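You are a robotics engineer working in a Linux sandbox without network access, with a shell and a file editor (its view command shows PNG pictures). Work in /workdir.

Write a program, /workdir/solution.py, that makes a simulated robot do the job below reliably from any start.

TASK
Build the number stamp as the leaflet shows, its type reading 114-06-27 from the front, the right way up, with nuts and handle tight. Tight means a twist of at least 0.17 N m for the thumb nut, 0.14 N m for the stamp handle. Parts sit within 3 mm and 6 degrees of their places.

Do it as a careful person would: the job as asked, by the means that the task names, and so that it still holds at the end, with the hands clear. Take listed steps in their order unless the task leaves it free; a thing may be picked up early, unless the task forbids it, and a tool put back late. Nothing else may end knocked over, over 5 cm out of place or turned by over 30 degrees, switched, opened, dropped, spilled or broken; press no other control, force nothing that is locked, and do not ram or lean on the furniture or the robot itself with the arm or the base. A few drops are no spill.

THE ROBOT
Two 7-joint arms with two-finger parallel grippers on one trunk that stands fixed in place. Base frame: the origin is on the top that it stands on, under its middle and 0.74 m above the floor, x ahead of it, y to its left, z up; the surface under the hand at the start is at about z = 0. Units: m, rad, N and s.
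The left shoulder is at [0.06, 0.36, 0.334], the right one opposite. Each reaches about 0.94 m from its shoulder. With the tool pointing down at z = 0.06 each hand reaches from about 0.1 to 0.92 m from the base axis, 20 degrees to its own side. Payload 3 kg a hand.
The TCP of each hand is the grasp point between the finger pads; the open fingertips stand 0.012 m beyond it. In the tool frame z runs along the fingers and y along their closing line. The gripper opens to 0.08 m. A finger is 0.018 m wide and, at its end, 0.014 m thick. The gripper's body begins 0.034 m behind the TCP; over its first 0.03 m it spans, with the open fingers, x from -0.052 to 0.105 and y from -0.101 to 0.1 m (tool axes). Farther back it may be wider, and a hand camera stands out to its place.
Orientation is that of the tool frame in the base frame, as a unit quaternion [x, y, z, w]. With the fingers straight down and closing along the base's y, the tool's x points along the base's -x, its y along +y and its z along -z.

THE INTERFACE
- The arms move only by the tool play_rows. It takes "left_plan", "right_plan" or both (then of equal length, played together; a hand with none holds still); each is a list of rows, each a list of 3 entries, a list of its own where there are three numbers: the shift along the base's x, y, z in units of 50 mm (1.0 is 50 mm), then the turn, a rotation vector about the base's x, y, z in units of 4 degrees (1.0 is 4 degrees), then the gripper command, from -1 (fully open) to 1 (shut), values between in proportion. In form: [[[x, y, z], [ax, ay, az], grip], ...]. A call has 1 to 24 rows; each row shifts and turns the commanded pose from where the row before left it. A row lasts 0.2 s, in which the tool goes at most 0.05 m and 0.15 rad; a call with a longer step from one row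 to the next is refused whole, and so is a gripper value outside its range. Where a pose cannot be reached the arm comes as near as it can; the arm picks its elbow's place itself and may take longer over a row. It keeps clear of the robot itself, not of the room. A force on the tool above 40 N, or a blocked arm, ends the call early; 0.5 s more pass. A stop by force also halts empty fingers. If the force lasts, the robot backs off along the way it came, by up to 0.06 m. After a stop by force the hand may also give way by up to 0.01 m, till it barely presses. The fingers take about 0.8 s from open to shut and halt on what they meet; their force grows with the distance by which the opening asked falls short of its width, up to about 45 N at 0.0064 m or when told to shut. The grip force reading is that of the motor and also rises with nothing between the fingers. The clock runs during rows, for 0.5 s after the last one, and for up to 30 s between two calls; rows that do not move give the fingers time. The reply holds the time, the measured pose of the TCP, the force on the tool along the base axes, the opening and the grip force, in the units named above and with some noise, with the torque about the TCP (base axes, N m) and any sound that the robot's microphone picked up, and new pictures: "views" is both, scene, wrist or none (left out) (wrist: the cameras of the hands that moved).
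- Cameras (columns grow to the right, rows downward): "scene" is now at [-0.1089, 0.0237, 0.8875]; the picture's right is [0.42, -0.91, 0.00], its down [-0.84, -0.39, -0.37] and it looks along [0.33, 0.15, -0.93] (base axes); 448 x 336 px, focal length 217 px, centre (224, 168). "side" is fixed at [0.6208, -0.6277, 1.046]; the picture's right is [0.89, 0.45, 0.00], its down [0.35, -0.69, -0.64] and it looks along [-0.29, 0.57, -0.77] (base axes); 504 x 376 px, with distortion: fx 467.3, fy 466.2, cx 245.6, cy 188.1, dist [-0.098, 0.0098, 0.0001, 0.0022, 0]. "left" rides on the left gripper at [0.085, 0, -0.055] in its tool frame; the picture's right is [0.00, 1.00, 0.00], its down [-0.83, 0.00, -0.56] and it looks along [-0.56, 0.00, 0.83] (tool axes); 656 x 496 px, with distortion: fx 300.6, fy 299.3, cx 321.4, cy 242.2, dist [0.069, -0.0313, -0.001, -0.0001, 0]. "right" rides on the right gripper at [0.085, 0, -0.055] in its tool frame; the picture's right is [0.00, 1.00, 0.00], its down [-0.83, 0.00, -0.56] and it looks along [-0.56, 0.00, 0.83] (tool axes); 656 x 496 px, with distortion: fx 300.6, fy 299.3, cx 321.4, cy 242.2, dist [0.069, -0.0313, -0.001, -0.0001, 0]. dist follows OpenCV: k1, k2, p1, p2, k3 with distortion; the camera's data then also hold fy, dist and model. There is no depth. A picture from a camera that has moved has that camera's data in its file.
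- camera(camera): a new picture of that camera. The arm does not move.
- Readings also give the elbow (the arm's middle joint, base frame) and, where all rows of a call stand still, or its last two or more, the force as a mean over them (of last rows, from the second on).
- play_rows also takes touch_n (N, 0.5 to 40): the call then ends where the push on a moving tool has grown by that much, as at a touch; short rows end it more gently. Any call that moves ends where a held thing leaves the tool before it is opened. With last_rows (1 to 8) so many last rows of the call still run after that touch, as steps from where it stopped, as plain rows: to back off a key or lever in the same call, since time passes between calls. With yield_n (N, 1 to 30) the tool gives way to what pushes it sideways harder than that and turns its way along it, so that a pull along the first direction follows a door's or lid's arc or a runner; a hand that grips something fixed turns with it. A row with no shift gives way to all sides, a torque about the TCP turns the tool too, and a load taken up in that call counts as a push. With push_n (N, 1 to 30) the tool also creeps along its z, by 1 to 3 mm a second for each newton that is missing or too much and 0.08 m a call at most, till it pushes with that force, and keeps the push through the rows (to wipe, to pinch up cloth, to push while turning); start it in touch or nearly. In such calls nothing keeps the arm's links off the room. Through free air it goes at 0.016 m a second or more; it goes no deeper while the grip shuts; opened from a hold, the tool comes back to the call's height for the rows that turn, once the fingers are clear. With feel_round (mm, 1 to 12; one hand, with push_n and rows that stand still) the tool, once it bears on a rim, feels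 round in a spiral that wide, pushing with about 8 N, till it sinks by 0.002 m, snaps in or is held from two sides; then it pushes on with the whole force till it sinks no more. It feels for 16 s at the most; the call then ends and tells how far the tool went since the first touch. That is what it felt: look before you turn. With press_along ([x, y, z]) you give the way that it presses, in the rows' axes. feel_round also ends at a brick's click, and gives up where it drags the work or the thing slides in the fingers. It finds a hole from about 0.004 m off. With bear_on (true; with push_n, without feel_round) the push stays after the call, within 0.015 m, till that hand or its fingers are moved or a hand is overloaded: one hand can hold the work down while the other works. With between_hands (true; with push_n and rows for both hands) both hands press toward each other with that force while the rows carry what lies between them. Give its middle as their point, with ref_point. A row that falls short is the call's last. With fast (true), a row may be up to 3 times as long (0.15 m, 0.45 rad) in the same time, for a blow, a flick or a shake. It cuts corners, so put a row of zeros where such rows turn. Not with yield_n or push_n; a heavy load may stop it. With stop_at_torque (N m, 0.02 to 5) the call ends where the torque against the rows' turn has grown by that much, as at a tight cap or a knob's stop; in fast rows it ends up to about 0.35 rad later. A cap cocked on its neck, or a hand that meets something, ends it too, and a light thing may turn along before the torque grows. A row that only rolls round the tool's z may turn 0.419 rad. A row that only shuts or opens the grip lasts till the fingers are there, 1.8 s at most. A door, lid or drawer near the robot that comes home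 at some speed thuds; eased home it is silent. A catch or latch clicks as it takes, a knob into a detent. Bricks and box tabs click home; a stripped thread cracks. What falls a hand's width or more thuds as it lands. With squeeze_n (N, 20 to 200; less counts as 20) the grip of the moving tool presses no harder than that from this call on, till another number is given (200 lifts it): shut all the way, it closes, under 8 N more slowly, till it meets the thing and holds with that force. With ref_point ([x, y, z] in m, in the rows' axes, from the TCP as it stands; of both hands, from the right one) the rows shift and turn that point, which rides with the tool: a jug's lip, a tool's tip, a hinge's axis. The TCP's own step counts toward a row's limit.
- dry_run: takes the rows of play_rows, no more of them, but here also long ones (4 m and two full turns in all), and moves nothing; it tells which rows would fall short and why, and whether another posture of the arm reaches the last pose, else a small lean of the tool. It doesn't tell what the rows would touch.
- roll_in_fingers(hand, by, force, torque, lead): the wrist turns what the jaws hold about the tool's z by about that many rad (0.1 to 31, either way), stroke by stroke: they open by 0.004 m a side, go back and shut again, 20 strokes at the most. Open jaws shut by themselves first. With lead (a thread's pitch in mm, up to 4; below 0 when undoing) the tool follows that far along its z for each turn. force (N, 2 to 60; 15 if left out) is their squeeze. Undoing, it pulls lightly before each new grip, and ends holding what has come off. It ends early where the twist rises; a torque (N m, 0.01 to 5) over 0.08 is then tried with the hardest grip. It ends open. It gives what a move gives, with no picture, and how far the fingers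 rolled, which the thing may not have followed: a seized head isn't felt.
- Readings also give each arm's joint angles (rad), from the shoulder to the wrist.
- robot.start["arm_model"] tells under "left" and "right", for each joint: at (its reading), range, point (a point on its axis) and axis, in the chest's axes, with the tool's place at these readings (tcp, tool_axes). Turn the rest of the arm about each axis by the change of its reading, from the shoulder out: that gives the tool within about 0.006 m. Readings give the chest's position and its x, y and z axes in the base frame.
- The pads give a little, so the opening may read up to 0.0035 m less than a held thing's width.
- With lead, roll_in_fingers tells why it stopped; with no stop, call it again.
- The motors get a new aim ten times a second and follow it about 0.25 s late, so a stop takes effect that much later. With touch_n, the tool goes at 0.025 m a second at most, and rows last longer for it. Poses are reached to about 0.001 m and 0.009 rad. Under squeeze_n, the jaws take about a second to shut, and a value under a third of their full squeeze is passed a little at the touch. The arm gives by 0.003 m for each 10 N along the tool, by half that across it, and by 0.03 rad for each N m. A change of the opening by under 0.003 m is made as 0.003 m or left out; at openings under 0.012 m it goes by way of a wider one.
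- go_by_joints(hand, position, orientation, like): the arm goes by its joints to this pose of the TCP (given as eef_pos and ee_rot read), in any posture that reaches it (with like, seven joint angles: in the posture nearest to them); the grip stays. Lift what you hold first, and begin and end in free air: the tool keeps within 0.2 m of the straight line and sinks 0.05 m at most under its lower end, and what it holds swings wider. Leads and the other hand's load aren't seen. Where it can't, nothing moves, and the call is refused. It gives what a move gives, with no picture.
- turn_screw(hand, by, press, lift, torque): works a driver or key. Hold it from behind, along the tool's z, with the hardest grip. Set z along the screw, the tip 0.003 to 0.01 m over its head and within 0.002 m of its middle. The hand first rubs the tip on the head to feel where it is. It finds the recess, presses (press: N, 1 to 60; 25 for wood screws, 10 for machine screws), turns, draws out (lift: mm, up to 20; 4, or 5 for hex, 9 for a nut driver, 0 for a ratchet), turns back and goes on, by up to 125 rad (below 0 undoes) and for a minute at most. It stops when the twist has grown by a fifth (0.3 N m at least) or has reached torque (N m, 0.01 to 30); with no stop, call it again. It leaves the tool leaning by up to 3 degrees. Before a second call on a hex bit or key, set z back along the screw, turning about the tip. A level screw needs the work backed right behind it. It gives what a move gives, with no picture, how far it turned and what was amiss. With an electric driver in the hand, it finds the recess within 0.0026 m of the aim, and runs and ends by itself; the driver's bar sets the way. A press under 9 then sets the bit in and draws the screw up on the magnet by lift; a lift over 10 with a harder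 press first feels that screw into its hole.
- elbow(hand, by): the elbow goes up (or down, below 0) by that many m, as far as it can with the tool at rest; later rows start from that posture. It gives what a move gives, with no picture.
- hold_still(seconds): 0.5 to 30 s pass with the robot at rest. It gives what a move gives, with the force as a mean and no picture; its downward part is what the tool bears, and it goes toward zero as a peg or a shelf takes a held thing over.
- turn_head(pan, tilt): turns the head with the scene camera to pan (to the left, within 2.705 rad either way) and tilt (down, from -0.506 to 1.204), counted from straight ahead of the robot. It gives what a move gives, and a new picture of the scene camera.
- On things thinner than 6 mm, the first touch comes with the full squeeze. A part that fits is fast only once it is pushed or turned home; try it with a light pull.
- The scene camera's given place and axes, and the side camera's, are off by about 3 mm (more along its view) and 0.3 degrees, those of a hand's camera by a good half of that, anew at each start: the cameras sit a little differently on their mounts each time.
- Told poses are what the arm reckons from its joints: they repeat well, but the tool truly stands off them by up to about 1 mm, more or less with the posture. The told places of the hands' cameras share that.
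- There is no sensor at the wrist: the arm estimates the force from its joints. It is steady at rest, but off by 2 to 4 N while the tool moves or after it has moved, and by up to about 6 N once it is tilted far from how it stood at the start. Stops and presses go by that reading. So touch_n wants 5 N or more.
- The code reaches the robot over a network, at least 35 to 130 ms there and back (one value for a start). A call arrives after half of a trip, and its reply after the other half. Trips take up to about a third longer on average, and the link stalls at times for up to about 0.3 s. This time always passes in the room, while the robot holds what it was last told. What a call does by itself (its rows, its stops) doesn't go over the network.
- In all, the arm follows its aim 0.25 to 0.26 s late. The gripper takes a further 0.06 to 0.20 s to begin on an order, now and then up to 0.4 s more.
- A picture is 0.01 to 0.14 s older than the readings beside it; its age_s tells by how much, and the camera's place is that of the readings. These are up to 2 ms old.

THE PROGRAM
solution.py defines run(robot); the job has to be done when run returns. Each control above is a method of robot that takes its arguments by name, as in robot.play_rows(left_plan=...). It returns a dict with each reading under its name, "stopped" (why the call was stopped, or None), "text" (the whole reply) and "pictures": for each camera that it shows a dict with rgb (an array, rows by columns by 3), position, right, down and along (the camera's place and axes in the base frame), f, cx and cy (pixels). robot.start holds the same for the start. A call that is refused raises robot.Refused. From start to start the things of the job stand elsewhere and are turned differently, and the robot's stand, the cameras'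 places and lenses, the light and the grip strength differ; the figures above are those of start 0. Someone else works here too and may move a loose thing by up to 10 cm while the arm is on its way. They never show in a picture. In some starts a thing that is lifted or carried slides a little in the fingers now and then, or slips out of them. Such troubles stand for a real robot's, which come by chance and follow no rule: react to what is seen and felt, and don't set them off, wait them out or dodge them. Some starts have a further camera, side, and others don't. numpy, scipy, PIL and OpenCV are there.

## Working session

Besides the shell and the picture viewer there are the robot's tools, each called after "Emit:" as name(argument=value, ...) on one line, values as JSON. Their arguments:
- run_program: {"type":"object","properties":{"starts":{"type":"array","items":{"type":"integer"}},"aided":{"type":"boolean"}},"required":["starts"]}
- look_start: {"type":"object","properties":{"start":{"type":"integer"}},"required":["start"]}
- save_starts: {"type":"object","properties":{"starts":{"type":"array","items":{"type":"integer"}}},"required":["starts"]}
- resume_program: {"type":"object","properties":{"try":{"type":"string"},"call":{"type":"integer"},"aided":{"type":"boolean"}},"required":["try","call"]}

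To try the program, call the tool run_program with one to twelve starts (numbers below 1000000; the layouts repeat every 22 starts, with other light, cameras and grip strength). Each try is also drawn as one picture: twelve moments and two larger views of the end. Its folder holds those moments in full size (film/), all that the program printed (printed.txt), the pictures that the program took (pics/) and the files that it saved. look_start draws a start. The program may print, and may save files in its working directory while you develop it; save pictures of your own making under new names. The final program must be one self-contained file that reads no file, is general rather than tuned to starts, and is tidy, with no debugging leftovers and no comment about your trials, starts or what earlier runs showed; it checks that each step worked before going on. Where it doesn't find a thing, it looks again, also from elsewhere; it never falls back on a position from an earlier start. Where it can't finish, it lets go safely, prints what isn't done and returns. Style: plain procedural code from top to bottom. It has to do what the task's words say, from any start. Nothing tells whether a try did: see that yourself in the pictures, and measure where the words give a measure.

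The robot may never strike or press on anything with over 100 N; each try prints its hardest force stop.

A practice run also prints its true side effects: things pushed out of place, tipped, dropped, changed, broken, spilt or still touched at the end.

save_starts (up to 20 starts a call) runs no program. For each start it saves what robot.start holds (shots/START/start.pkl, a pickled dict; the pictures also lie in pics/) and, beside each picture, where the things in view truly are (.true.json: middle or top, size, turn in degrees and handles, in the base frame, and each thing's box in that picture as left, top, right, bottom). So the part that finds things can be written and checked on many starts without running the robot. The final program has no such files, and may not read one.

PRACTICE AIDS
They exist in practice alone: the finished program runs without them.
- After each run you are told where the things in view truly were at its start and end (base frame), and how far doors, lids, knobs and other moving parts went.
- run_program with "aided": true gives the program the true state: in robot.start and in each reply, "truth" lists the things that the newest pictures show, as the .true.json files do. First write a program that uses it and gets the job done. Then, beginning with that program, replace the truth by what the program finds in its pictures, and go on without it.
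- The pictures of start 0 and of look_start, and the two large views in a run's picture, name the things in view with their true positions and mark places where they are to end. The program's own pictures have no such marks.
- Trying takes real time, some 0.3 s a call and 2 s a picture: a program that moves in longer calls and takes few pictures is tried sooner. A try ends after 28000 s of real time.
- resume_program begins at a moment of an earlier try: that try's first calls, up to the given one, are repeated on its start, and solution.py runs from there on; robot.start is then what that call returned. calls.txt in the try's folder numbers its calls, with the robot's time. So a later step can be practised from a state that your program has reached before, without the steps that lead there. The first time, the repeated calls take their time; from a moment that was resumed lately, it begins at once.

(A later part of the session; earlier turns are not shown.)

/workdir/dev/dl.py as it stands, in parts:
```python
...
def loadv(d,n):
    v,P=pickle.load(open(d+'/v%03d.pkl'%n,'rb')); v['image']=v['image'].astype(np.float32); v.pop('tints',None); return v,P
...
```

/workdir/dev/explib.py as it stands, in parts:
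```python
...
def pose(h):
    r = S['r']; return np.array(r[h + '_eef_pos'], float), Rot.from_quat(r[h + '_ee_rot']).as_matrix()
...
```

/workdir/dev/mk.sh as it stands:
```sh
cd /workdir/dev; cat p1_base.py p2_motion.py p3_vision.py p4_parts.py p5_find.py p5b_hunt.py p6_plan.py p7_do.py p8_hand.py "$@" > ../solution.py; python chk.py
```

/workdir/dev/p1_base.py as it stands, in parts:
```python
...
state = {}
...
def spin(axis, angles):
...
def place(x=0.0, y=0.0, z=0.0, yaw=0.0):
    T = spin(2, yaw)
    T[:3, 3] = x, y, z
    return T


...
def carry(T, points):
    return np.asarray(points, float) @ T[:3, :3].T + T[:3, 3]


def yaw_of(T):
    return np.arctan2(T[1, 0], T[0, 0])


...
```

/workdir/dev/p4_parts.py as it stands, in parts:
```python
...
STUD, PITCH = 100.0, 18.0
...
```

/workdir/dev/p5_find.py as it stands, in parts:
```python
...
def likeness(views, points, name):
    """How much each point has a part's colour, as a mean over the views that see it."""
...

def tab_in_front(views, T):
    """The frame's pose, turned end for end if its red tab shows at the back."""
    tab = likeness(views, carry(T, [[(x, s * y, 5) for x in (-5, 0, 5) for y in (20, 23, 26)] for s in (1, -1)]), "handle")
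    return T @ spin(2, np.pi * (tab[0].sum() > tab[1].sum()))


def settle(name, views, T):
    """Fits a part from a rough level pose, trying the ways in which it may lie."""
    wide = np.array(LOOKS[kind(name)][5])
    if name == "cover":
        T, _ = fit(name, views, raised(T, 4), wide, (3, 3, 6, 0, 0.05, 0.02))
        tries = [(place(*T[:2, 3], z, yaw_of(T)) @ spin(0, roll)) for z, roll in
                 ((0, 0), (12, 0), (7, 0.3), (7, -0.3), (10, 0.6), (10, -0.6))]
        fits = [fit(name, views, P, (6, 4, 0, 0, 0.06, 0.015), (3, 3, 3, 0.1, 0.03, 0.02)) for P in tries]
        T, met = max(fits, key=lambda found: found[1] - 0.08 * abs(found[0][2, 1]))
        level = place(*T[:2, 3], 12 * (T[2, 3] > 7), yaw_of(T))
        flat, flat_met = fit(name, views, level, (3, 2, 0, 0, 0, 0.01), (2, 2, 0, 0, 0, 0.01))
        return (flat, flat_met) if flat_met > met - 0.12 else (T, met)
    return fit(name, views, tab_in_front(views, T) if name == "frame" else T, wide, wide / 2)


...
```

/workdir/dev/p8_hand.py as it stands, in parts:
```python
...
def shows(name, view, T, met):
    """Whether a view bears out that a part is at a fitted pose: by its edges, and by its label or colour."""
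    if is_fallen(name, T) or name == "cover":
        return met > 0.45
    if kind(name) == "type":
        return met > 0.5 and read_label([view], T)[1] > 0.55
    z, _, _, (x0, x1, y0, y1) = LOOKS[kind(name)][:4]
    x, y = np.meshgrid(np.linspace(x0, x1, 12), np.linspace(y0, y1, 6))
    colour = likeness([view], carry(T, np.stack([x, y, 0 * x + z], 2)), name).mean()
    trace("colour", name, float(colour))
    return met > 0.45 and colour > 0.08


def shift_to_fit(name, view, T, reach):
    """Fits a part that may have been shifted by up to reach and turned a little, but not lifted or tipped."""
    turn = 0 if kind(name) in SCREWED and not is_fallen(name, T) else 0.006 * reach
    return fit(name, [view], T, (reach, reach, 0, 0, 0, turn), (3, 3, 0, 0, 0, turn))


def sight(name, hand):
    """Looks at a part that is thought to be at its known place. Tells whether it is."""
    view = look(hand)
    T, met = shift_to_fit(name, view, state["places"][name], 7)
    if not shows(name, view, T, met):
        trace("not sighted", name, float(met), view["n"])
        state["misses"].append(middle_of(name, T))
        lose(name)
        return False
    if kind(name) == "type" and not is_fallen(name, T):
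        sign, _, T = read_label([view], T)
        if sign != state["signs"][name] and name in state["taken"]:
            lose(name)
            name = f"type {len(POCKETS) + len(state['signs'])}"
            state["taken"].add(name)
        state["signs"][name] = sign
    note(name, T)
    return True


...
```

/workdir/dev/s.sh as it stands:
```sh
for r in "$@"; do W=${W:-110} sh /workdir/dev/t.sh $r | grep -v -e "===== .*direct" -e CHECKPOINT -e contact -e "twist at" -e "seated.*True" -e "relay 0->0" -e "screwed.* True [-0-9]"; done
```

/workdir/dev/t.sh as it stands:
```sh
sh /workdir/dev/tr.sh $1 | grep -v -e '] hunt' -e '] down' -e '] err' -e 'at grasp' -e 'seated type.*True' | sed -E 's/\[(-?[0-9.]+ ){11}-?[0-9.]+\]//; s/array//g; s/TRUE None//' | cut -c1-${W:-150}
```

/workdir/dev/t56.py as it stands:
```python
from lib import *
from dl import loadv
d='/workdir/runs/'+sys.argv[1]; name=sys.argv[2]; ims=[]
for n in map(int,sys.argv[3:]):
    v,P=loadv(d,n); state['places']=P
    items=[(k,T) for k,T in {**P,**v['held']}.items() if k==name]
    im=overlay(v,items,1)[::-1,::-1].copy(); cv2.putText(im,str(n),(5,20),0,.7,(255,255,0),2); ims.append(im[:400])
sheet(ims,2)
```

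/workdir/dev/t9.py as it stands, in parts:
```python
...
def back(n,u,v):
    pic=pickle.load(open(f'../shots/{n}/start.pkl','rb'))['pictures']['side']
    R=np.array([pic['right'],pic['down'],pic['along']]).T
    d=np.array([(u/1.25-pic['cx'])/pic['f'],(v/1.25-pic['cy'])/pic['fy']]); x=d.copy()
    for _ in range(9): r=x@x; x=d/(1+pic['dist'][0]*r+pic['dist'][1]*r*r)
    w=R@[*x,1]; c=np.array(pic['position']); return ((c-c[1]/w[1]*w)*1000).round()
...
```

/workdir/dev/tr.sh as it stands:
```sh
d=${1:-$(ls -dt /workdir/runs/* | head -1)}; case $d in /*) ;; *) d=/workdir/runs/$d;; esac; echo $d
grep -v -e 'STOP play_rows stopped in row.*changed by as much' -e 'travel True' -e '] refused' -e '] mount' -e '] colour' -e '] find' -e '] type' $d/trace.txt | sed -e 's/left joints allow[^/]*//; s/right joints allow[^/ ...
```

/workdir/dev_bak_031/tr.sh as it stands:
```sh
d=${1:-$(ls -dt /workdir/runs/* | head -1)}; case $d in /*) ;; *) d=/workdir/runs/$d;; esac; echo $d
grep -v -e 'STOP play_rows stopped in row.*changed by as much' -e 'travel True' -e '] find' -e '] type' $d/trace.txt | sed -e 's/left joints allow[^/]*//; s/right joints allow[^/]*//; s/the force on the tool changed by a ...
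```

```bash
cd /workdir/dev && W=140 sh t.sh 044_start118 | grep -v "===== type.*direct" | grep -v probe | sed -n '14,60p' | cut -c1-120; sed -n '/^\[157 /,/^\[200 /p' ../runs/044_start118/trace.txt | sed 's/  */ /g' | cut -c1-130 | grep -v STOP; python - <<'EOF'
from lib import *
from dl import loadv
d='/workdir/runs/044_start118'; last=None
for n in range(53,130):
    v,P=loadv(d,n); J=P['jig']; s=(J[:3,3].round(1),np.degrees(yaw_of(J)).round(2))
    if str(s)!=last: print(n,v['hand'],s,list(v['held'])); last=str(s)
EOF
```

```text
[235 421] STOP play_rows stopped in row 3 (left hand): the force on the tool passed its limit at 40 N (the readings are 
[274 465] STOP play_rows stopped in row 3 (left hand): the force on the tool passed its limit at 40 N (the readings are 
[283 475] STOP play_rows stopped in row 4 (left hand): the force on the tool passed its limit at 40 N (the readings are 
[322 515] STOP play_rows stopped in row 4 (left hand): the force on the tool passed its limit at 40 N (the readings are 
[334 529] STOP play_rows stopped in row 4 (left hand): the force on the tool passed its limit at 40 N (the readings are 
[364 566] ===== frame None drag left 1.49  48 48 [399.94 -19.71 0.]
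[385 615] ===== frame None direct left 0.45  48 48 [367.41 16.57 -0.58]
[603 859] inspect frame [91, 92, 93, 94] 1.98 0.91 [239.09 -15.86 46.94] 0.0 0 
[603 859] ===== frame None direct right 0.45  48 48 [246.09 -15.91 23.94]
[670 937] seated frame True [0.47 -1.5 0.63] [0.16 -0.16 0.01] 0.85
[670 937] CHECKPOINT frame
[797 1068] slid? 0.63 0.82 [-0.46 -0.36 1.57] 0.98
[862 1140] slid? 0.52 0.95 [0.19 0.25 1.87] 0.41
[911 1194] STOP play_rows stopped in row 4 (right hand): the held thing left the tool; the commanded pose is now the mea
[911 1196] LOST type 4 0.0 [343.7 304.8 94.2]
[928 1230] inspect type 4 [162, 163, 164, 165] 1.04 0.85 [343.35 302.96 22.74] 0.0 0 
[966 1276] CHECKPOINT type
[966 1276] ===== cover None direct left 0.9  46 46 [285.73 -304.24 12.91]
[986 1302] slid? 0.56 0.73 [-3.54 0.08 2.51] 0.97
[989 1304] slid? 0.47 0.67 [-3.71 -0.12 2.21] 2.34
[994 1307] slid? 0.48 0.69 [-4.21 -0.17 2.56] 2.55
[1048 1367] seated cover True [0.19 -1.43 0.59] [0.25 0.11 0.42] 0.84
[1048 1367] CHECKPOINT cover
[1048 1367] ===== nut 1 None direct right 0.69  39 39 [323.05 -134.33 0.]
[1055 1380] not sighted nut 1 0.68 185
[1070 1412] inspect nut 1 [189, 190, 191, 192] 0.2 0.13 [345.24 -9.93 12.39] 141.62 0 
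[1078 1431] inspect nut 1 [193, 194, 195, 196] 0.15 0.11 [342.84 22.32 12.51] 140.23 0 
[1088 1448] inspect nut 1 [197, 198, 199, 200] 0.32 0.46 [240.51 -111.99 34.69] 74.2 0 
[1113 1495] inspect nut 1 [208, 209, 210, 211] 1.37 0.63 [323.12 -134.12 7.5] 0.0 1 
[1125 1520] inspect nut 1 [212, 213, 214, 215] 0.85 0.54 [246.55 140.93 11.12] 66.2 0 
[1140 1557] inspect nut 1 [218, 219, 220, 221] 1.31 0.58 [322.93 -134.15 7.5] 0.0 1 
[1148 1573] inspect nut 1 [222, 223, 224, 225] 0.49 0.33 [252.62 -104.12 63.12] 119.47 0 
[1156 1590] inspect nut 1 [226, 227, 228, 229] 1.23 0.53 [323.31 -134.18 7.5] 0.0 1 
[1156 1590] ===== nut 1 None direct right 0.72  39 39 [323.12 -134.12 0.]
[1176 1618] contact [-0.2 -0.1 20.4] lean 0.4 Fz 3.0 Mz 0.14 op 22.0 g 23.7 | []
[1263 1740] STOP roll_in_fingers the twist at the wrist rose to the torque asked for
[1263 1752] checked the twist at the wrist rose to the torque asked for [-0.6 -0.2 14.7] lean 0.0 Fz 1.1 Mz 0.13 op 35.0
[1266 1754] screwed nut 1 True 1.47 0.88 False
[1266 1754] ===== nut 2 None direct left 0.54  39 39 [402.61 -213.21 0.]
[1290 1786] contact [0.1 -0.6 21.] lean 0.0 Fz -0.1 Mz 0.14 op 22.3 g 24.2 | []
[1377 1909] STOP roll_in_fingers the twist at the wrist rose to the torque asked for
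[1377 1922] checked the twist at the wrist rose to the torque asked for [-0.5 0.2 15.3] lean 0.3 Fz 0.2 Mz 0.05 op 34.7 
[1380 1924] screwed nut 2 True 0.52 0.88 True
[1380 1924] CHECKPOINT nuts
[1380 1924] ===== handle None direct left 0.95  46 46 [355.92 -342.12 0.]
[1400 1947] contact [-0. -0.6 34.9] lean 0.2 Fz 0.9 Mz 0.26 op 28.2 g 23.9 | []
[1487 2069] STOP roll_in_fingers the twist at the wrist rose to the torque asked for
[157 343] ===== frame None direct left 2.73 [ -0.98 0. 0.17 -25. 0. 1. 0. 0. -0.17 0. -0.98 20.88] 48 48 [ 121.09 -218.23 0.06]
[162 350] colour frame 0.49
[167 354] at grasp [-0.05 -0.28 0.5 ] [ 0.24 0.28 -0.44]
[176 365] slid? 0.43 0.65 [ 0. -0.23 2.02] 2.77
[179 367] down [244.5 27.2 45.1] F [0.7 1.3 0.8] M [0.03, 0.02, 0.16] open 31.9 grip 24.7 | left joints allow a turn about the too
[179 367] err [-0.29 0.05 5.98] [ 0.08 0.17 -0.1 ]
[184 369] slid? 0.38 0.57 [ 1.85 -0.11 0.35] 1.93
[187 372] down [245.7 26.8 46.6] F [-0.5 1.7 -3.2] M [-0.14, -0.11, 0.08] open 31.9 grip 23.9 | left joints allow a turn about the
[187 372] err [ 0.73 -0.24 7.52] [0.47 0.38 0.34]
[188 373] probe -1 0 0
[190 376] down [244.1 27.4 45.8] F [-1.3 -0.1 0.1] M [0.11, -0.09, 0.22] open 31.9 grip 24.2 | left joints allow a turn about the 
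[190 376] err [-0.88 -0.64 6.72] [-0.03 -0.01 -0.18]
[191 377] probe 1 0 0
[193 379] down [246. 24.3 46.4] F [-0.3 1.6 0.9] M [-0.2, -0.03, 0.25] open 31.9 grip 24.6 | left joints allow a turn about the to
[193 379] err [ 1.03 -1.74 7.32] [-0.11 -0.39 0.02]
[194 380] probe 0 -1 0
[196 382] down [244.5 26. 46.3] F [0.8 1.5 0.9] M [-0.2, 0.05, 0.23] open 31.9 grip 23.7 | left joints allow a turn about the tool
[196 382] err [ 0.53 -1.04 7.22] [ 0.05 -0.39 0.02]
[197 383] probe 0 1 0
[199 386] down [247.2 25.9 46.6] F [-0.2 -0.6 -2.5] M [-0.17, -0.15, 0.01] open 31.9 grip 24.4 | left joints allow a turn about th
[199 386] err [ 1.23 -1.14 7.52] [-0.35 0.17 -0.04]
[200 387] probe -1 -1 0
53 right (array([245. ,   0.5,   0. ]), np.float64(-89.79)) []
61 left (array([244.5,   0.7,   0. ]), np.float64(-90.14)) []
77 left (array([244.5,   2.3,   0. ]), np.float64(-90.13)) []
96 right (array([244.5,   2.5,   0. ]), np.float64(-89.78)) []
```

```bash
cd /workdir/dev && python t56.py 044_start118 frame 62 63 64 65 78 81
```

```text
(no output)
```

View /tmp/m.png

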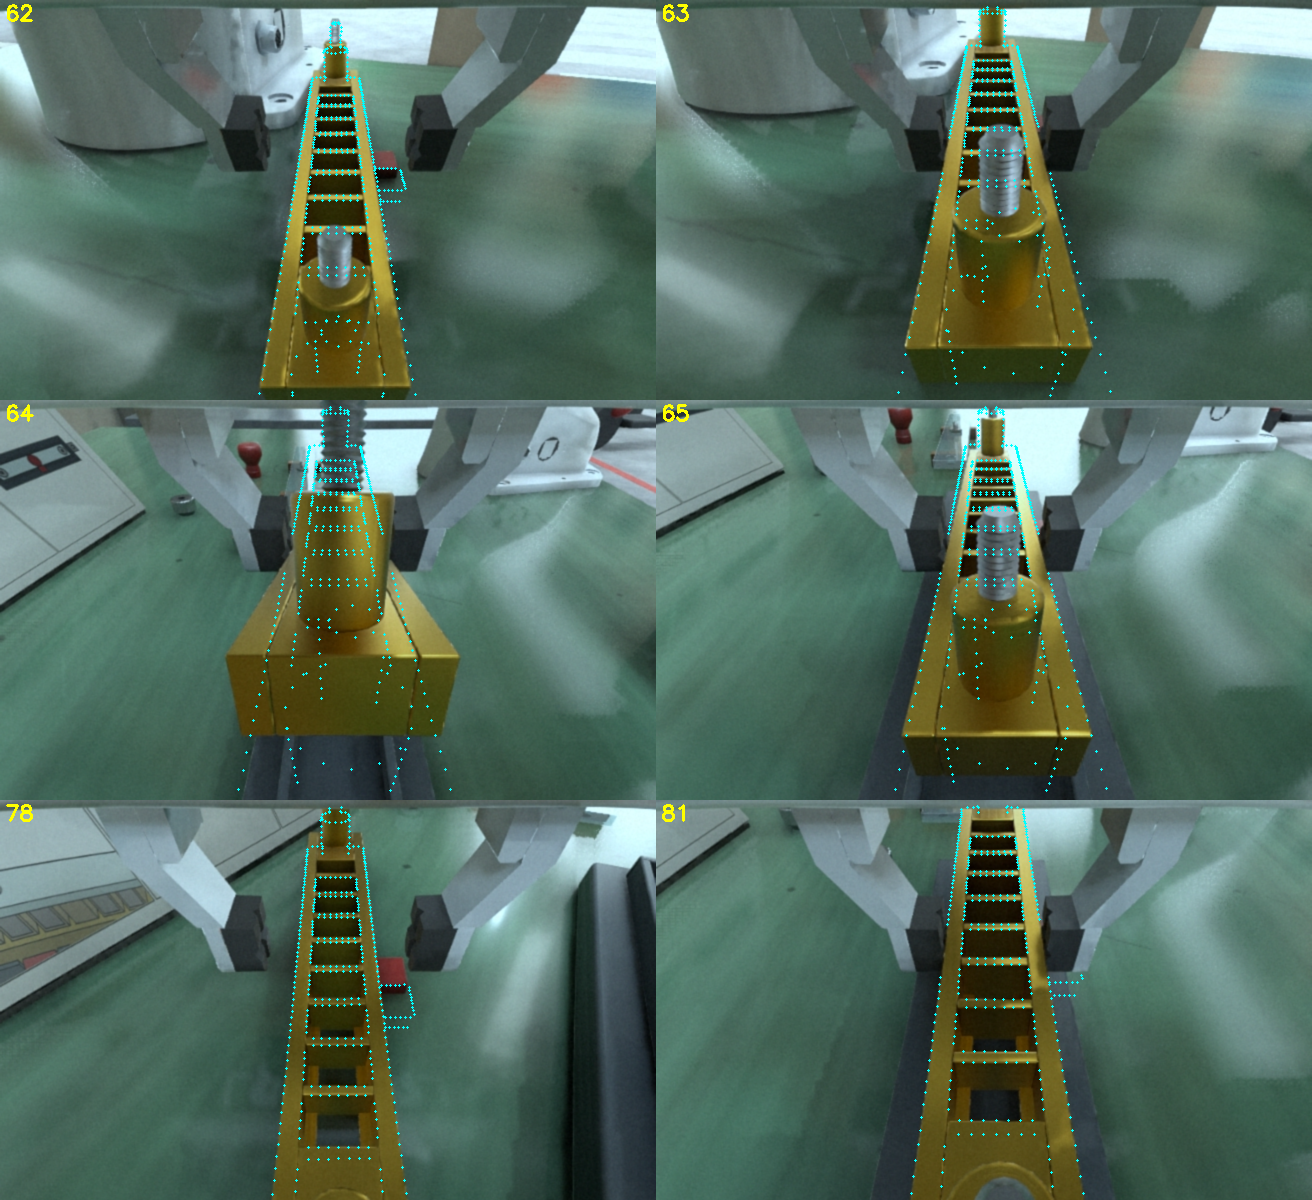

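```bash
cd /workdir/dev && cat > t68.py <<'EOF'
from lib import *
from dl import loadv
import re
for d in sorted(glob.glob('/workdir/runs/04[034]_start*'))+sorted(glob.glob('/workdir/runs/03[89]_start*')):
    seen=0
    for n in range(10,100):
        if not os.path.exists(d+'/v%03d.pkl'%n): break
        v,P=loadv(d,n)
        if 'frame' in P and not v['held'] and 20<v['gap']<60 and P['frame'][2,3]<5 and norm(v['tool'][:2,3]-P['frame'][:2,3])<125 and 50<v['tool'][2,3]<130:
            state['places']=P
            T,met=shift_to_fit('frame',v,P['frame'],7)
            out=[]
            for k in (0,-1,1):
                U,m=shift_to_fit('frame',v,T@place(18*k),2)
                tab=likeness([v],carry(U,[[(x,-y,5.8) for x in (-6,0,6) for y in (20,23,27)]]),'handle').mean()
                out.append('%.2f/%.2f'%(m,tab))
            print(d[-12:],n,v['tool'][2,3].round(),*out)
EOF
python t68.py; python t56.py 044_start118 "nut 1" 185 230
```

```text
040_start105 17 90.0 0.85/0.39 0.71/0.03 0.67/0.02
040_start106 16 89.0 0.95/0.93 0.82/0.02 0.76/0.02
040_start108 17 90.0 0.89/0.74 0.76/0.02 0.73/0.02
040_start113 16 102.0 0.95/0.30 0.81/0.00 0.76/0.01
040_start113 20 90.0 0.36/0.01 0.32/0.01 0.31/0.01
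040_start113 29 91.0 0.91/0.95 0.78/0.02 0.76/0.01
043_start108 17 89.0 0.87/0.78 0.80/0.01 0.74/0.02
043_start114 16 90.0 0.92/0.00 0.64/0.00 0.75/0.00
043_start114 20 89.0 0.83/0.85 0.76/0.04 0.74/0.01
043_start115 17 89.0 0.98/0.65 0.84/0.03 0.76/0.03
043_start116 17 89.0 0.91/0.60 0.79/0.02 0.74/0.01
043_start117 17 90.0 0.97/0.70 0.79/0.01 0.85/0.01
044_start115 17 89.0 0.99/0.65 0.84/0.03 0.78/0.02
044_start116 17 91.0 0.92/0.42 0.73/0.01 0.81/0.01
044_start118 57 89.0 0.74/0.05 0.69/0.04 0.86/0.83
044_start118 61 91.0 0.73/0.06 0.79/0.02 0.84/0.51
044_start118 73 90.0 0.74/0.14 0.67/0.01 0.88/0.68
044_start118 76 87.0 0.84/0.11 0.80/0.01 0.96/0.79
044_start118 77 89.0 0.83/0.11 0.78/0.01 0.92/0.78
044_start119 17 90.0 0.91/0.92 0.79/0.05 0.70/0.02
044_start120 17 90.0 0.96/0.88 0.85/0.03 0.79/0.01
044_start121 17 90.0 0.91/0.86 0.71/0.01 0.85/0.05
038_start100 17 90.0 0.93/0.47 0.81/0.03 0.75/0.01
038_start101 17 89.0 0.86/0.57 0.71/0.02 0.75/0.01
038_start101 28 90.0 0.86/0.57 0.69/0.01 0.75/0.02
038_start101 58 86.0 0.91/0.90 0.83/0.03 0.74/0.01
038_start101 59 90.0 0.95/0.89 0.83/0.02 0.80/0.03
038_start102 17 90.0 0.88/0.61 0.81/0.01 0.73/0.01
038_start103 17 90.0 0.86/0.54 0.73/0.01 0.75/0.01
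038_start104 19 90.0 0.94/0.44 0.72/0.01 0.73/0.02
038_start105 17 89.0 0.84/0.37 0.71/0.04 0.69/0.02
039_start106 17 90.0 0.92/0.96 0.78/0.03 0.73/0.02
039_start107 17 90.0 0.95/0.52 0.82/0.01 0.86/0.03
039_start107 28 90.0 0.95/0.50 0.81/0.01 0.76/0.00
039_start108 17 90.0 0.85/0.76 0.74/0.01 0.74/0.02
039_start109 20 91.0 0.93/0.84 0.77/0.01 0.84/0.07
039_start109 25 92.0 0.93/0.85 0.81/0.08 0.81/0.02
039_start110 17 89.0 0.85/0.96 0.67/0.01 0.75/0.06
039_start111 17 90.0 0.83/0.68 0.75/0.02 0.73/0.03
039_start112 17 90.0 0.92/0.75 0.79/0.02 0.74/0.02
039_start113 16 101.0 0.85/0.30 0.77/0.00 0.73/0.01
039_start113 17 50.0 0.75/0.00 0.74/0.00 0.69/0.00
039_start113 20 90.0 0.44/0.34 0.40/0.03 0.37/0.01
039_start113 29 91.0 0.91/0.82 0.75/0.02 0.83/0.05
```

View /tmp/m.png

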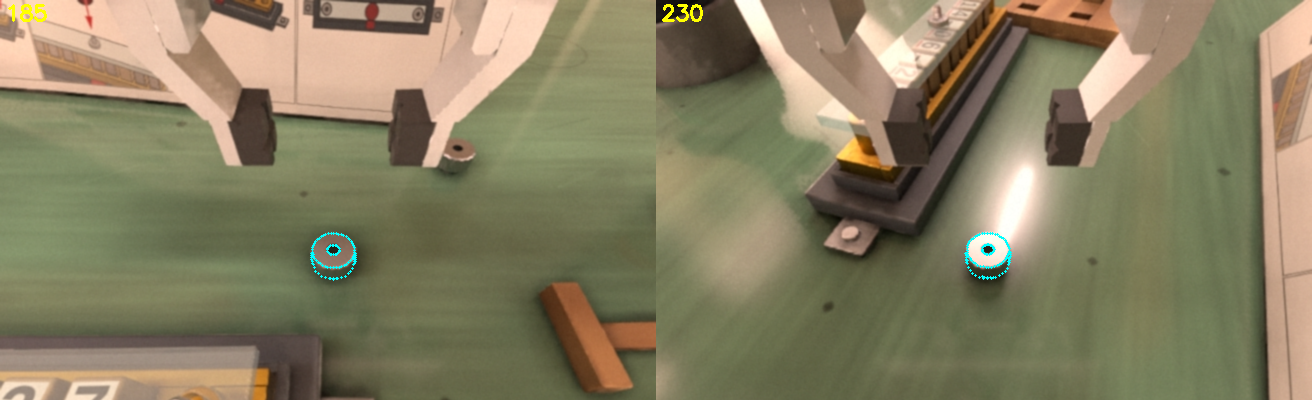

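```bash
cd /workdir/dev && python - <<'EOF'
s=open('p5_find.py').read()
a=s.index('def tab_in_front'); b=s.index('def settle(')
s=s[:a]+'''def tab_shows(views, T):
    """How red the place is where the frame's tab would be if the frame had this pose."""
    return likeness(views, carry(T, [[(x, -y, 5) for x in (-5, 0, 5) for y in (20, 23, 26)]]), "handle").mean()


def tab_in_front(views, T):
    """The frame's pose, turned end for end if its tab shows at the back."""
    return max(T, T @ spin(2, np.pi), key=lambda P: tab_shows(views, P))


'''+s[b:]
open('p5_find.py','w').write(s)
s=open('p8_hand.py').read()
s=s.replace('return met > 0.45 and colour > 0.08','return met > (0.45 if colour > 0.08 else 0.62)')
s=s.replace('''    T, met = shift_to_fit(name, view, state["places"][name], 7)
''','''    T, met = shift_to_fit(name, view, state["places"][name], 7)
    if name == "frame":
        slots_along = [shift_to_fit(name, view, T @ place(PITCH * k), 2) for k in (0, -1, 1)]
        T, met = max(slots_along, key=lambda found: found[1] + 0.3 * tab_shows([view], found[0]))
''')
open('p8_hand.py','w').write(s)
EOF
sh mk.sh p9_job.py dbg.py
```

```text
(no output)
```

Emit:
run_program(starts=[118,122,123,124,125,126])

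```text
start 118: the program ran to its end; ended at 1500 s after 1088 calls; force stops 0; side effects: none; picture: runs/045_start118/film.png
truly, at the start (base frame, m): stamp frame middle [0.113, -0.236, 0.023], turned 171.0 degrees; number type middle [0.338, 0.257, 0.023], turned -99.0 degrees; number type middle [0.386, 0.203, 0.023], turned -99.0 degrees; number type middle [0.268, 0.174, 0.023], turned -99.0 degrees; dash type middle [0.4, 0.294, 0.023], turned -99.0 degrees; number type middle [0.289, 0.311, 0.023], turned -99.0 degrees; number type middle [0.324, 0.166, 0.023], turned -99.0 degrees; dash type middle [0.275, 0.22, 0.023], turned -99.0 degrees; number type middle [0.393, 0.249, 0.023], turned -99.0 degrees; number type middle [0.345, 0.303, 0.023], turned -99.0 degrees; stamp cover middle [0.286, -0.305, 0.02], turned -88.0 degrees; thumb nut middle [0.403, -0.215, 0.008], turned -87.0 degrees; thumb nut middle [0.323, -0.135, 0.008], turned -114.0 degrees; stamp handle middle [0.355, -0.342, 0.018], turned 95.0 degrees; stamp leaflet middle [0.566, -0.018, 0.133], turned -98.0 degrees; spare type middle [0.379, 0.158, 0.023], turned -99.0 degrees
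truly, at the end (base frame, m): stamp frame middle [0.238, 0.0, 0.04], turned -90.0 degrees; number type middle [0.244, 0.071, 0.033], turned -90.0 degrees; number type middle [0.245, 0.053, 0.033], turned -90.0 degrees; number type middle [0.245, 0.035, 0.033], turned -90.0 degrees; dash type middle [0.245, -0.037, 0.033], turned -90.0 degrees; number type middle [0.245, -0.001, 0.033], turned -90.0 degrees; number type middle [0.245, -0.019, 0.033], turned -90.0 degrees; dash type middle [0.245, 0.017, 0.033], turned -90.0 degrees; number type middle [0.245, -0.055, 0.033], turned -90.0 degrees; number type middle [0.246, -0.073, 0.033], turned -90.0 degrees; stamp cover middle [0.245, 0.0, 0.058], turned -89.0 degrees; thumb nut middle [0.246, -0.1, 0.064], turned 29.0 degrees; thumb nut middle [0.244, 0.1, 0.064], turned -168.0 degrees; stamp handle middle [0.245, 0.0, 0.078], turned -150.0 degrees
The stamp is built and reads 114-06-27.

start 122: the program ran to its end; ended at 918 s after 713 calls; force stops 0; side effects: none; picture: runs/045_start122/film.png
truly, at the start (base frame, m): stamp frame middle [0.119, -0.09, 0.023], turned 92.0 degrees; number type middle [0.334, 0.402, 0.023], turned -93.0 degrees; number type middle [0.387, 0.353, 0.023], turned -93.0 degrees; number type middle [0.273, 0.314, 0.023], turned -93.0 degrees; dash type middle [0.393, 0.445, 0.023], turned -93.0 degrees; number type middle [0.281, 0.452, 0.023], turned -93.0 degrees; number type middle [0.329, 0.31, 0.023], turned -93.0 degrees; dash type middle [0.276, 0.36, 0.023], turned -93.0 degrees; number type middle [0.39, 0.399, 0.023], turned -93.0 degrees; number type middle [0.337, 0.448, 0.023], turned -93.0 degrees; stamp cover middle [0.432, -0.295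, 0.008], turned -86.0 degrees; thumb nut middle [0.32, 0.021, 0.008], turned -85.0 degrees; thumb nut middle [0.337, -0.088, 0.008], turned 146.0 degrees; stamp handle middle [0.302, -0.343, 0.018], turned 105.0 degrees; stamp leaflet middle [0.552, 0.147, 0.133], turned -91.0 degrees; spare type middle [0.332, 0.356, 0.023], turned -93.0 degrees
truly, at the end (base frame, m): stamp frame middle [0.238, 0.099, 0.04], turned -90.0 degrees; number type middle [0.244, 0.172, 0.033], turned -90.0 degrees; number type middle [0.244, 0.154, 0.033], turned -90.0 degrees; number type middle [0.244, 0.136, 0.033], turned -90.0 degrees; dash type middle [0.245, 0.064, 0.033], turned -90.0 degrees; number type middle [0.245, 0.1, 0.033], turned -90.0 degrees; number type middle [0.245, 0.082, 0.033], turned -90.0 degrees; dash type middle [0.245, 0.117, 0.033], turned -90.0 degrees; number type middle [0.245, 0.045, 0.033], turned -90.0 degrees; number type middle [0.245, 0.028, 0.033], turned -90.0 degrees; stamp cover middle [0.246, 0.1, 0.058], turned 90.0 degrees; thumb nut middle [0.246, -0.001, 0.064], turned 41.0 degrees; thumb nut middle [0.245, 0.199, 0.064], turned -29.0 degrees; stamp handle middle [0.246, 0.1, 0.078], turned 60.0 degrees
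The stamp is built and reads 114-06-27.

start 123: the program ran to its end; ended at 1023 s after 766 calls; force stops 1, the hardest at 40 N; side effects: none; picture: runs/045_start123/film.png
truly, at the start (base frame, m): stamp frame middle [0.32, -0.519, 0.023], turned -179.0 degrees; number type middle [0.347, 0.094, 0.023], turned -71.0 degrees; number type middle [0.415, 0.068, 0.023], turned -71.0 degrees; number type middle [0.323, -0.011, 0.023], turned -71.0 degrees; dash type middle [0.385, 0.155, 0.023], turned -71.0 degrees; number type middle [0.279, 0.119, 0.023], turned -71.0 degrees; number type middle [0.376, 0.007, 0.023], turned -71.0 degrees; dash type middle [0.309, 0.032, 0.023], turned -71.0 degrees; number type middle [0.4, 0.112, 0.023], turned -71.0 degrees; number type middle [0.332, 0.137, 0.023], turned -71.0 degrees; stamp cover middle [0.43, -0.313, 0.008], turned -97.0 degrees; thumb nut middle [0.298, -0.251, 0.008], turned 76.0 degrees; thumb nut middle [0.366, -0.272, 0.008], turned -54.0 degrees; stamp handle middle [0.36, -0.394, 0.018], turned -62.0 degrees; stamp leaflet middle [0.581, -0.206, 0.133], turned -92.0 degrees; spare type middle [0.429, 0.025, 0.023], turned -71.0 degrees
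truly, at the end (base frame, m): stamp frame middle [0.238, -0.1, 0.04], turned -90.0 degrees; number type middle [0.244, -0.028, 0.033], turned -91.0 degrees; number type middle [0.245, -0.047, 0.033], turned -89.0 degrees; number type middle [0.244, -0.064, 0.033], turned -90.0 degrees; dash type middle [0.245, -0.136, 0.033], turned -90.0 degrees; number type middle [0.245, -0.1, 0.033], turned -90.0 degrees; number type middle [0.245, -0.118, 0.033], turned -90.0 degrees; dash type middle [0.244, -0.082, 0.033], turned -90.0 degrees; number type middle [0.245, -0.154, 0.033], turned -90.0 degrees; number type middle [0.245, -0.172, 0.033], turned -89.0 degrees; stamp cover middle [0.245, -0.1, 0.058], turned -90.0 degrees; thumb nut middle [0.245, -0.2, 0.064], turned 25.0 degrees; thumb nut middle [0.244, 0.0, 0.064], turned 76.0 degrees; stamp handle middle [0.245, -0.1, 0.078], turned -128.0 degrees
The stamp is built and reads 114-06-27.

start 124: the program ran to its end; ended at 925 s after 736 calls; force stops 0; side effects: none; picture: runs/045_start124/film.png
truly, at the start (base frame, m): stamp frame middle [0.132, -0.158, 0.023], turned 134.0 degrees; number type middle [0.306, 0.417, 0.023], turned -68.0 degrees; number type middle [0.375, 0.395, 0.023], turned -68.0 degrees; number type middle [0.288, 0.31, 0.023], turned -68.0 degrees; dash type middle [0.341, 0.48, 0.023], turned -68.0 degrees; number type middle [0.237, 0.439, 0.023], turned -68.0 degrees; number type middle [0.34, 0.331, 0.023], turned -68.0 degrees; dash type middle [0.271, 0.353, 0.023], turned -68.0 degrees; number type middle [0.358, 0.437, 0.023], turned -68.0 degrees; number type middle [0.289, 0.459, 0.023], turned -68.0 degrees; stamp cover middle [0.304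, -0.132, 0.02], turned -89.0 degrees; thumb nut middle [0.4, 0.029, 0.008], turned 36.0 degrees; thumb nut middle [0.409, -0.023, 0.008], turned 1.0 degrees; stamp handle middle [0.461, -0.142, 0.018], turned -128.0 degrees; stamp leaflet middle [0.589, 0.162, 0.133], turned -93.0 degrees; spare type middle [0.323, 0.374, 0.023], turned -68.0 degrees
truly, at the end (base frame, m): stamp frame middle [0.238, 0.1, 0.04], turned -90.0 degrees; number type middle [0.244, 0.172, 0.033], turned -90.0 degrees; number type middle [0.244, 0.154, 0.033], turned -90.0 degrees; number type middle [0.244, 0.136, 0.033], turned -90.0 degrees; dash type middle [0.245, 0.064, 0.033], turned -89.0 degrees; number type middle [0.245, 0.1, 0.033], turned -89.0 degrees; number type middle [0.245, 0.082, 0.033], turned -89.0 degrees; dash type middle [0.245, 0.118, 0.033], turned -89.0 degrees; number type middle [0.245, 0.046, 0.033], turned -89.0 degrees; number type middle [0.245, 0.028, 0.033], turned -90.0 degrees; stamp cover middle [0.245, 0.099, 0.058], turned -90.0 degrees; thumb nut middle [0.245, 0.2, 0.064], turned -123.0 degrees; thumb nut middle [0.246, 0.0, 0.064], turned 112.0 degrees; stamp handle middle [0.245, 0.099, 0.078], turned -155.0 degrees
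The stamp is built and reads 114-06-27.

start 125: the program ran to its end; ended at 951 s after 751 calls; force stops 0; side effects: none; picture: runs/045_start125/film.png
truly, at the start (base frame, m): stamp frame middle [0.485, -0.458, 0.023], turned 70.0 degrees; number type middle [0.353, 0.191, 0.023], turned -107.0 degrees; number type middle [0.394, 0.131, 0.023], turned -107.0 degrees; number type middle [0.273, 0.119, 0.023], turned -107.0 degrees; dash type middle [0.42, 0.219, 0.023], turned -107.0 degrees; number type middle [0.313, 0.251, 0.023], turned -107.0 degrees; number type middle [0.327, 0.103, 0.023], turned -107.0 degrees; dash type middle [0.286, 0.163, 0.023], turned -107.0 degrees; number type middle [0.407, 0.175, 0.023], turned -107.0 degrees; number type middle [0.366, 0.235, 0.023], turned -107.0 degrees; stamp cover middle [0.226, -0.204, 0.012], turned 177.0 degrees; thumb nut middle [0.442, -0.14, 0.008], turned 116.0 degrees; thumb nut middle [0.359, -0.321, 0.008], turned -99.0 degrees; stamp handle middle [0.343, -0.462, 0.018], turned -154.0 degrees; stamp leaflet middle [0.591, 0.019, 0.133], turned -88.0 degrees; spare type middle [0.381, 0.087, 0.023], turned -107.0 degrees
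truly, at the end (base frame, m): stamp frame middle [0.238, -0.05, 0.04], turned -90.0 degrees; number type middle [0.245, 0.022, 0.033], turned -90.0 degrees; number type middle [0.245, 0.004, 0.033], turned -89.0 degrees; number type middle [0.245, -0.014, 0.033], turned -89.0 degrees; dash type middle [0.246, -0.087, 0.033], turned -90.0 degrees; number type middle [0.245, -0.051, 0.033], turned -89.0 degrees; number type middle [0.245, -0.069, 0.033], turned -89.0 degrees; dash type middle [0.245, -0.033, 0.033], turned -89.0 degrees; number type middle [0.246, -0.105, 0.033], turned -90.0 degrees; number type middle [0.246, -0.123, 0.033], turned -90.0 degrees; stamp cover middle [0.245, -0.051, 0.058], turned -89.0 degrees; thumb nut middle [0.244, 0.05, 0.064], turned -68.0 degrees; thumb nut middle [0.246, -0.15, 0.064], turned 17.0 degrees; stamp handle middle [0.245, -0.051, 0.078], turned -162.0 degrees
The stamp is built and reads 114-06-27.

start 126: the program ran to its end; ended at 1788 s after 936 calls; force stops 0; side effects: none; picture: runs/045_start126/film.png
truly, at the start (base frame, m): stamp frame middle [0.035, -0.154, 0.023], turned 171.0 degrees; number type middle [0.294, 0.246, 0.023], turned -70.0 degrees; number type middle [0.362, 0.221, 0.023], turned -70.0 degrees; number type middle [0.272, 0.14, 0.023], turned -70.0 degrees; dash type middle [0.331, 0.308, 0.023], turned -70.0 degrees; number type middle [0.225, 0.27, 0.023], turned -70.0 degrees; number type middle [0.325, 0.159, 0.023], turned -70.0 degrees; dash type middle [0.257, 0.183, 0.023], turned -70.0 degrees; number type middle [0.346, 0.265, 0.023], turned -70.0 degrees; number type middle [0.278, 0.289, 0.023], turned -70.0 degrees; stamp cover middle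 [0.344, -0.023, 0.008], turned -85.0 degrees; thumb nut middle [0.271, -0.118, 0.008], turned -105.0 degrees; thumb nut middle [0.309, -0.236, 0.008], turned -77.0 degrees; stamp handle middle [0.281, -0.382, 0.018], turned 1.0 degrees; stamp leaflet middle [0.534, 0.027, 0.133], turned -92.0 degrees; spare type middle [0.378, 0.178, 0.023], turned -70.0 degrees
truly, at the end (base frame, m): stamp frame middle [0.188, 0.05, 0.04], turned -90.0 degrees; number type middle [0.195, 0.121, 0.033], turned -90.0 degrees; number type middle [0.195, 0.103, 0.033], turned -90.0 degrees; number type middle [0.194, 0.085, 0.033], turned -90.0 degrees; dash type middle [0.195, 0.014, 0.033], turned -89.0 degrees; number type middle [0.195, 0.049, 0.033], turned -90.0 degrees; number type middle [0.194, 0.031, 0.033], turned -90.0 degrees; dash type middle [0.194, 0.067, 0.033], turned -90.0 degrees; number type middle [0.194, -0.004, 0.033], turned -90.0 degrees; number type middle [0.194, -0.022, 0.033], turned -90.0 degrees; stamp cover middle [0.251, 0.047, 0.009], turned -85.0 degrees; thumb nut middle [0.271, -0.118, 0.008], turned -105.0 degrees; thumb nut middle [0.309, -0.236, 0.008], turned -77.0 degrees; stamp handle middle [0.281, -0.382, 0.018], turned 1.0 degrees
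Not done: the cover, the nuts and the handle are not fitted.
```

```bash
cd /workdir/dev && W=130 sh t.sh 045_start126 | grep -v "===== type.*direct" | head -50; sh s.sh 045_start118 045_start122 045_start123 045_start124 045_start125 | grep -v probe
```

```text
/workdir/runs/045_start126
[41 59] CHECKPOINT survey
[41 59] ===== frame None direct right 4.5  48 48 [34.13 -160.72 0.]
[85 114] seated frame True [-0.09 -0.47 0.42] [-0.16 0.01 -0.03] 0.89
[85 114] CHECKPOINT frame
[311 338] CHECKPOINT type
[311 338] ===== cover None direct right 0.46  46 46 [343.92 -23.34 0.]
[327 356] STOP go_by_joints stopped (right hand): the held thing left the tool; the commanded pose is now the measured one
[327 357] LOST cover 0.0 [200.3 48.3 94.5]
[342 389] inspect cover [86, 87, 88, 89] 1.69 0.47 [250.56 45.98 16.9] 6.76 0 
[342 389] ===== cover None relay 7->0 right 5.41  22 22 [251.19 46.59 9.45]
[352 428] bad grip 0.0
[369 461] inspect cover [95, 96, 97, 98] 1.7 0.45 [250.34 45.92 16.77] 7.29 1 
[392 507] inspect cover [106, 107, 108, 109] 1.64 0.68 [250.4 45.99 16.86] 7.5 1 
[392 507] ===== cover None relay 8->0 right 5.48  22 22 [251.17 46.59 9.43]
[406 552] bad grip 0.0
[423 585] inspect cover [115, 116, 117, 118] 1.71 0.48 [250.52 45.94 16.76] 6.94 2 
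[446 632] inspect cover [126, 127, 128, 129] 1.66 0.58 [250.28 45.96 16.89] 7.57 2 
[446 632] ===== cover None relay 8->0 right 5.49  22 22 [251.06 46.57 9.46]
[460 678] bad grip 0.0
[477 714] inspect cover [135, 136, 137, 138] 1.71 0.46 [250.56 45.75 16.72] 6.96 3 
[500 761] inspect cover [146, 147, 148, 149] 1.6 0.65 [250.38 45.94 17.] 7.87 3 
[500 761] ===== cover None relay 8->0 right 5.54  22 22 [251.2 46.56 9.57]
[514 809] bad grip 0.0
[531 846] inspect cover [155, 156, 157, 158] 1.68 0.5 [250.48 45.83 16.97] 7.33 4 
[554 892] inspect cover [166, 167, 168, 169] 1.67 0.58 [250.42 46.08 16.87] 7.41 4 
[567 930] inspect cover [172, 173, 174, 175] 1.68 0.64 [250.34 46.04 16.83] 7.52 4 
[575 953] inspect cover [176, 177, 178, 179] 1.61 0.65 [250.43 45.54 16.39] 5.86 4 
[575 953] ===== cover None relay 8->0 left 5.74  22 22 [251.11 46.65 9.39]
[585 990] bad grip 0.0
[602 1026] inspect cover [185, 186, 187, 188] 1.61 0.66 [250.32 46.11 16.92] 7.51 5 
[625 1070] inspect cover [196, 197, 198, 199] 1.66 0.45 [250.33 46.01 16.85] 7.35 5 
[637 1099] inspect cover [202, 203, 204, 205] 1.72 0.57 [250.26 45.96 17.02] 7.31 5 
[651 1134] inspect cover [208, 209, 210, 211] 0.4 0.34 [358.78 226.41 27.92] 42.53 0 
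[659 1157] inspect cover [212, 213, 214, 215] 0.54 0.4 [400.05 228.71 21.86] 14.38 0 
[673 1191] inspect cover [218, 219, 220, 221] 1.33 0.54 [250.39 45.71 16.4] 5.94 5 
[683 1214] inspect cover [222, 223, 224, 225] 0.92 0.57 [251.68 46.61 16.77] 5.53 5 
[703 1264] inspect cover [230, 231, 232, 233] 0.37 0.3 [159.87 -435.97 32.03] 44.73 0 
[712 1291] inspect cover [234, 235, 236, 237] 0.3 0.16 [283.86 -297.6 10.02] 4.31 0 
[725 1324] inspect cover [240, 241, 242, 243] 1.7 0.47 [250.45 46.01 16.91] 7.28 5 
[752 1388] inspect cover [246, 247, 248, 249] 0.44 0.19 [131.37 533.18 19.92] 41.45 0 
[768 1427] inspect cover [250, 251, 252, 253] 0.33 0.2 [106.03 282.63 21.28] 36.08 0 
[789 1470] inspect cover [254, 255, 256, 257] 1.3 0.67 [250.71 46.17 16.74] 6.93 5 
[816 1530] inspect cover [260, 261, 262, 263] 0.35 0.29 [249.43 -295.23 7.] 0.0 0 
[829 1568] inspect cover [264, 265, 266, 267] 0.49 0.27 [148.72 -381.89 18.55] 45.14 0 
[838 1600] inspect cover [268, 269, 270, 271] 0.37 0.22 [285.1 -288.8 16.6] 0.0 0 
[856 1649] inspect cover [274, 275, 276, 277] 0.45 0.19 [-8.37 544.71 17.22] 41.31 0 
[865 1671] inspect cover [278, 279, 280, 281] 0.33 0.19 [-11.17 551.28 14.9] 10.82 0 
[875 1700] inspect cover [282, 283, 284, 285] 0.45 0.26 [245.61 303.87 24.96] 70.3 0 
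[892 1745] inspect cover [288, 289, 290, 291] 0.51 0.22 [206.45 -251.39 19.33] 14.95 0 
/workdir/runs/045_start118
[62 106] inspect cover [23, 24, 25, 26] 0.52 0.51 [217.46 10.41 16.84] 57.57 0 
[74 138] inspect cover [29, 30, 31, 32] 0.4 0.47 [395.98 204.16 22.36] 18.08 0 
[84 160] inspect cover [33, 34, 35, 36] 0.44 0.35 [235.81 223.12 17.97] 0.0 0 
[92 182] inspect cover [37, 38, 39, 40] 0.47 0.29 [238.88 231.23 21.41] 21.97 0 
[108 229] inspect cover [43, 44, 45, 46] 1.1 0.78 [285.52 -304.24 20.38] 0.0 0 
[114 248] ===== frame None drag left 3.75  48 48 [112.46 -242.38 0.]
[158 328] slid? 0.29 0.65 [-1.25 0.03 4.85] 6.22
[201 370] slid? 0.52 0.64 [-0.97 -0. -0.03] 0.63
[272 442] slid? 0.34 0.54 [-3.61 0.84 4.95] 4.74
[344 521] slid? 0.43 0.64 [2.05 0.03 -1.68] 13.1
[349 528] ===== frame None drag left 1.74  30.6 30.6 [400.65 -19.97 0.]
[464 676] STOP play_rows stopped in row 4 (right hand): the held thing left the tool; the commanded pose is no
[464 678] LOST type 3 0.0 [267.9 176.4 86.4]
[492 726] inspect type 3 [93, 94, 95, 96] 1.01 0.78 [268.46 174.8 22.89] 0.0 0 
[681 943] slid? 0.67 0.78 [0.38 -0.01 0.1] 0.64
[719 985] slid? 0.68 0.84 [0.82 0.07 1.01] 0.87
[1069 1494] RESULT None
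/workdir/runs/045_start122
[582 741] slid? 0.18 0.46 [0.33 -2.13 4.64] 5.71
[582 741] can't line up
[702 912] RESULT None
/workdir/runs/045_start123
[54 72] slid? 0.53 0.88 [-1.92 -0.1 3.47] 4.87
[82 101] slid? 0.46 0.67 [-0.08 0.02 2.35] 0.29
[110 126] slid? 0.63 0.79 [-1.7 0. -0.38] 2.82
[134 148] slid? 0.54 0.81 [-2.2 0.1 -0.31] 4.29
[142 153] slid? 0.69 0.83 [1.03 -0.06 0.01] 1.81
[172 182] slid? 0.66 0.91 [-1.33 0.15 -0.3] 2.43
[210 216] slid? 0.69 0.88 [-1.73 0.15 -0.22] 3.37
[306 318] slid? 0.7 0.89 [-1.54 0.08 0.09] 2.67
[324 354] STOP play_rows stopped in row 1 (right hand): the force on the tool passed its limit at 40 N (the re
[351 396] slid? 0.59 0.74 [-2.99 -0.18 3.69] 3.05
[475 564] no plan nut 2 
[515 663] inspect nut 2 [108, 109, 110, 111] 1.94 0.77 [298.59 -250.63 7.5] 0.0 0 
[760 1016] RESULT None
/workdir/runs/045_start124
[720 919] RESULT None
/workdir/runs/045_start125
[323 359] ===== cover None relay 18->0 left 5.84  22 22 [225.26 -201.65 5.1]
[596 739] checked None [-0.2 -0.4 15.1] lean 0.4 Fz -0.2 Mz 0.02 op 34.8 g 0.1 | []
[599 741] screwed nut 2 False -0.1 0.87 True
[740 945] RESULT None
```

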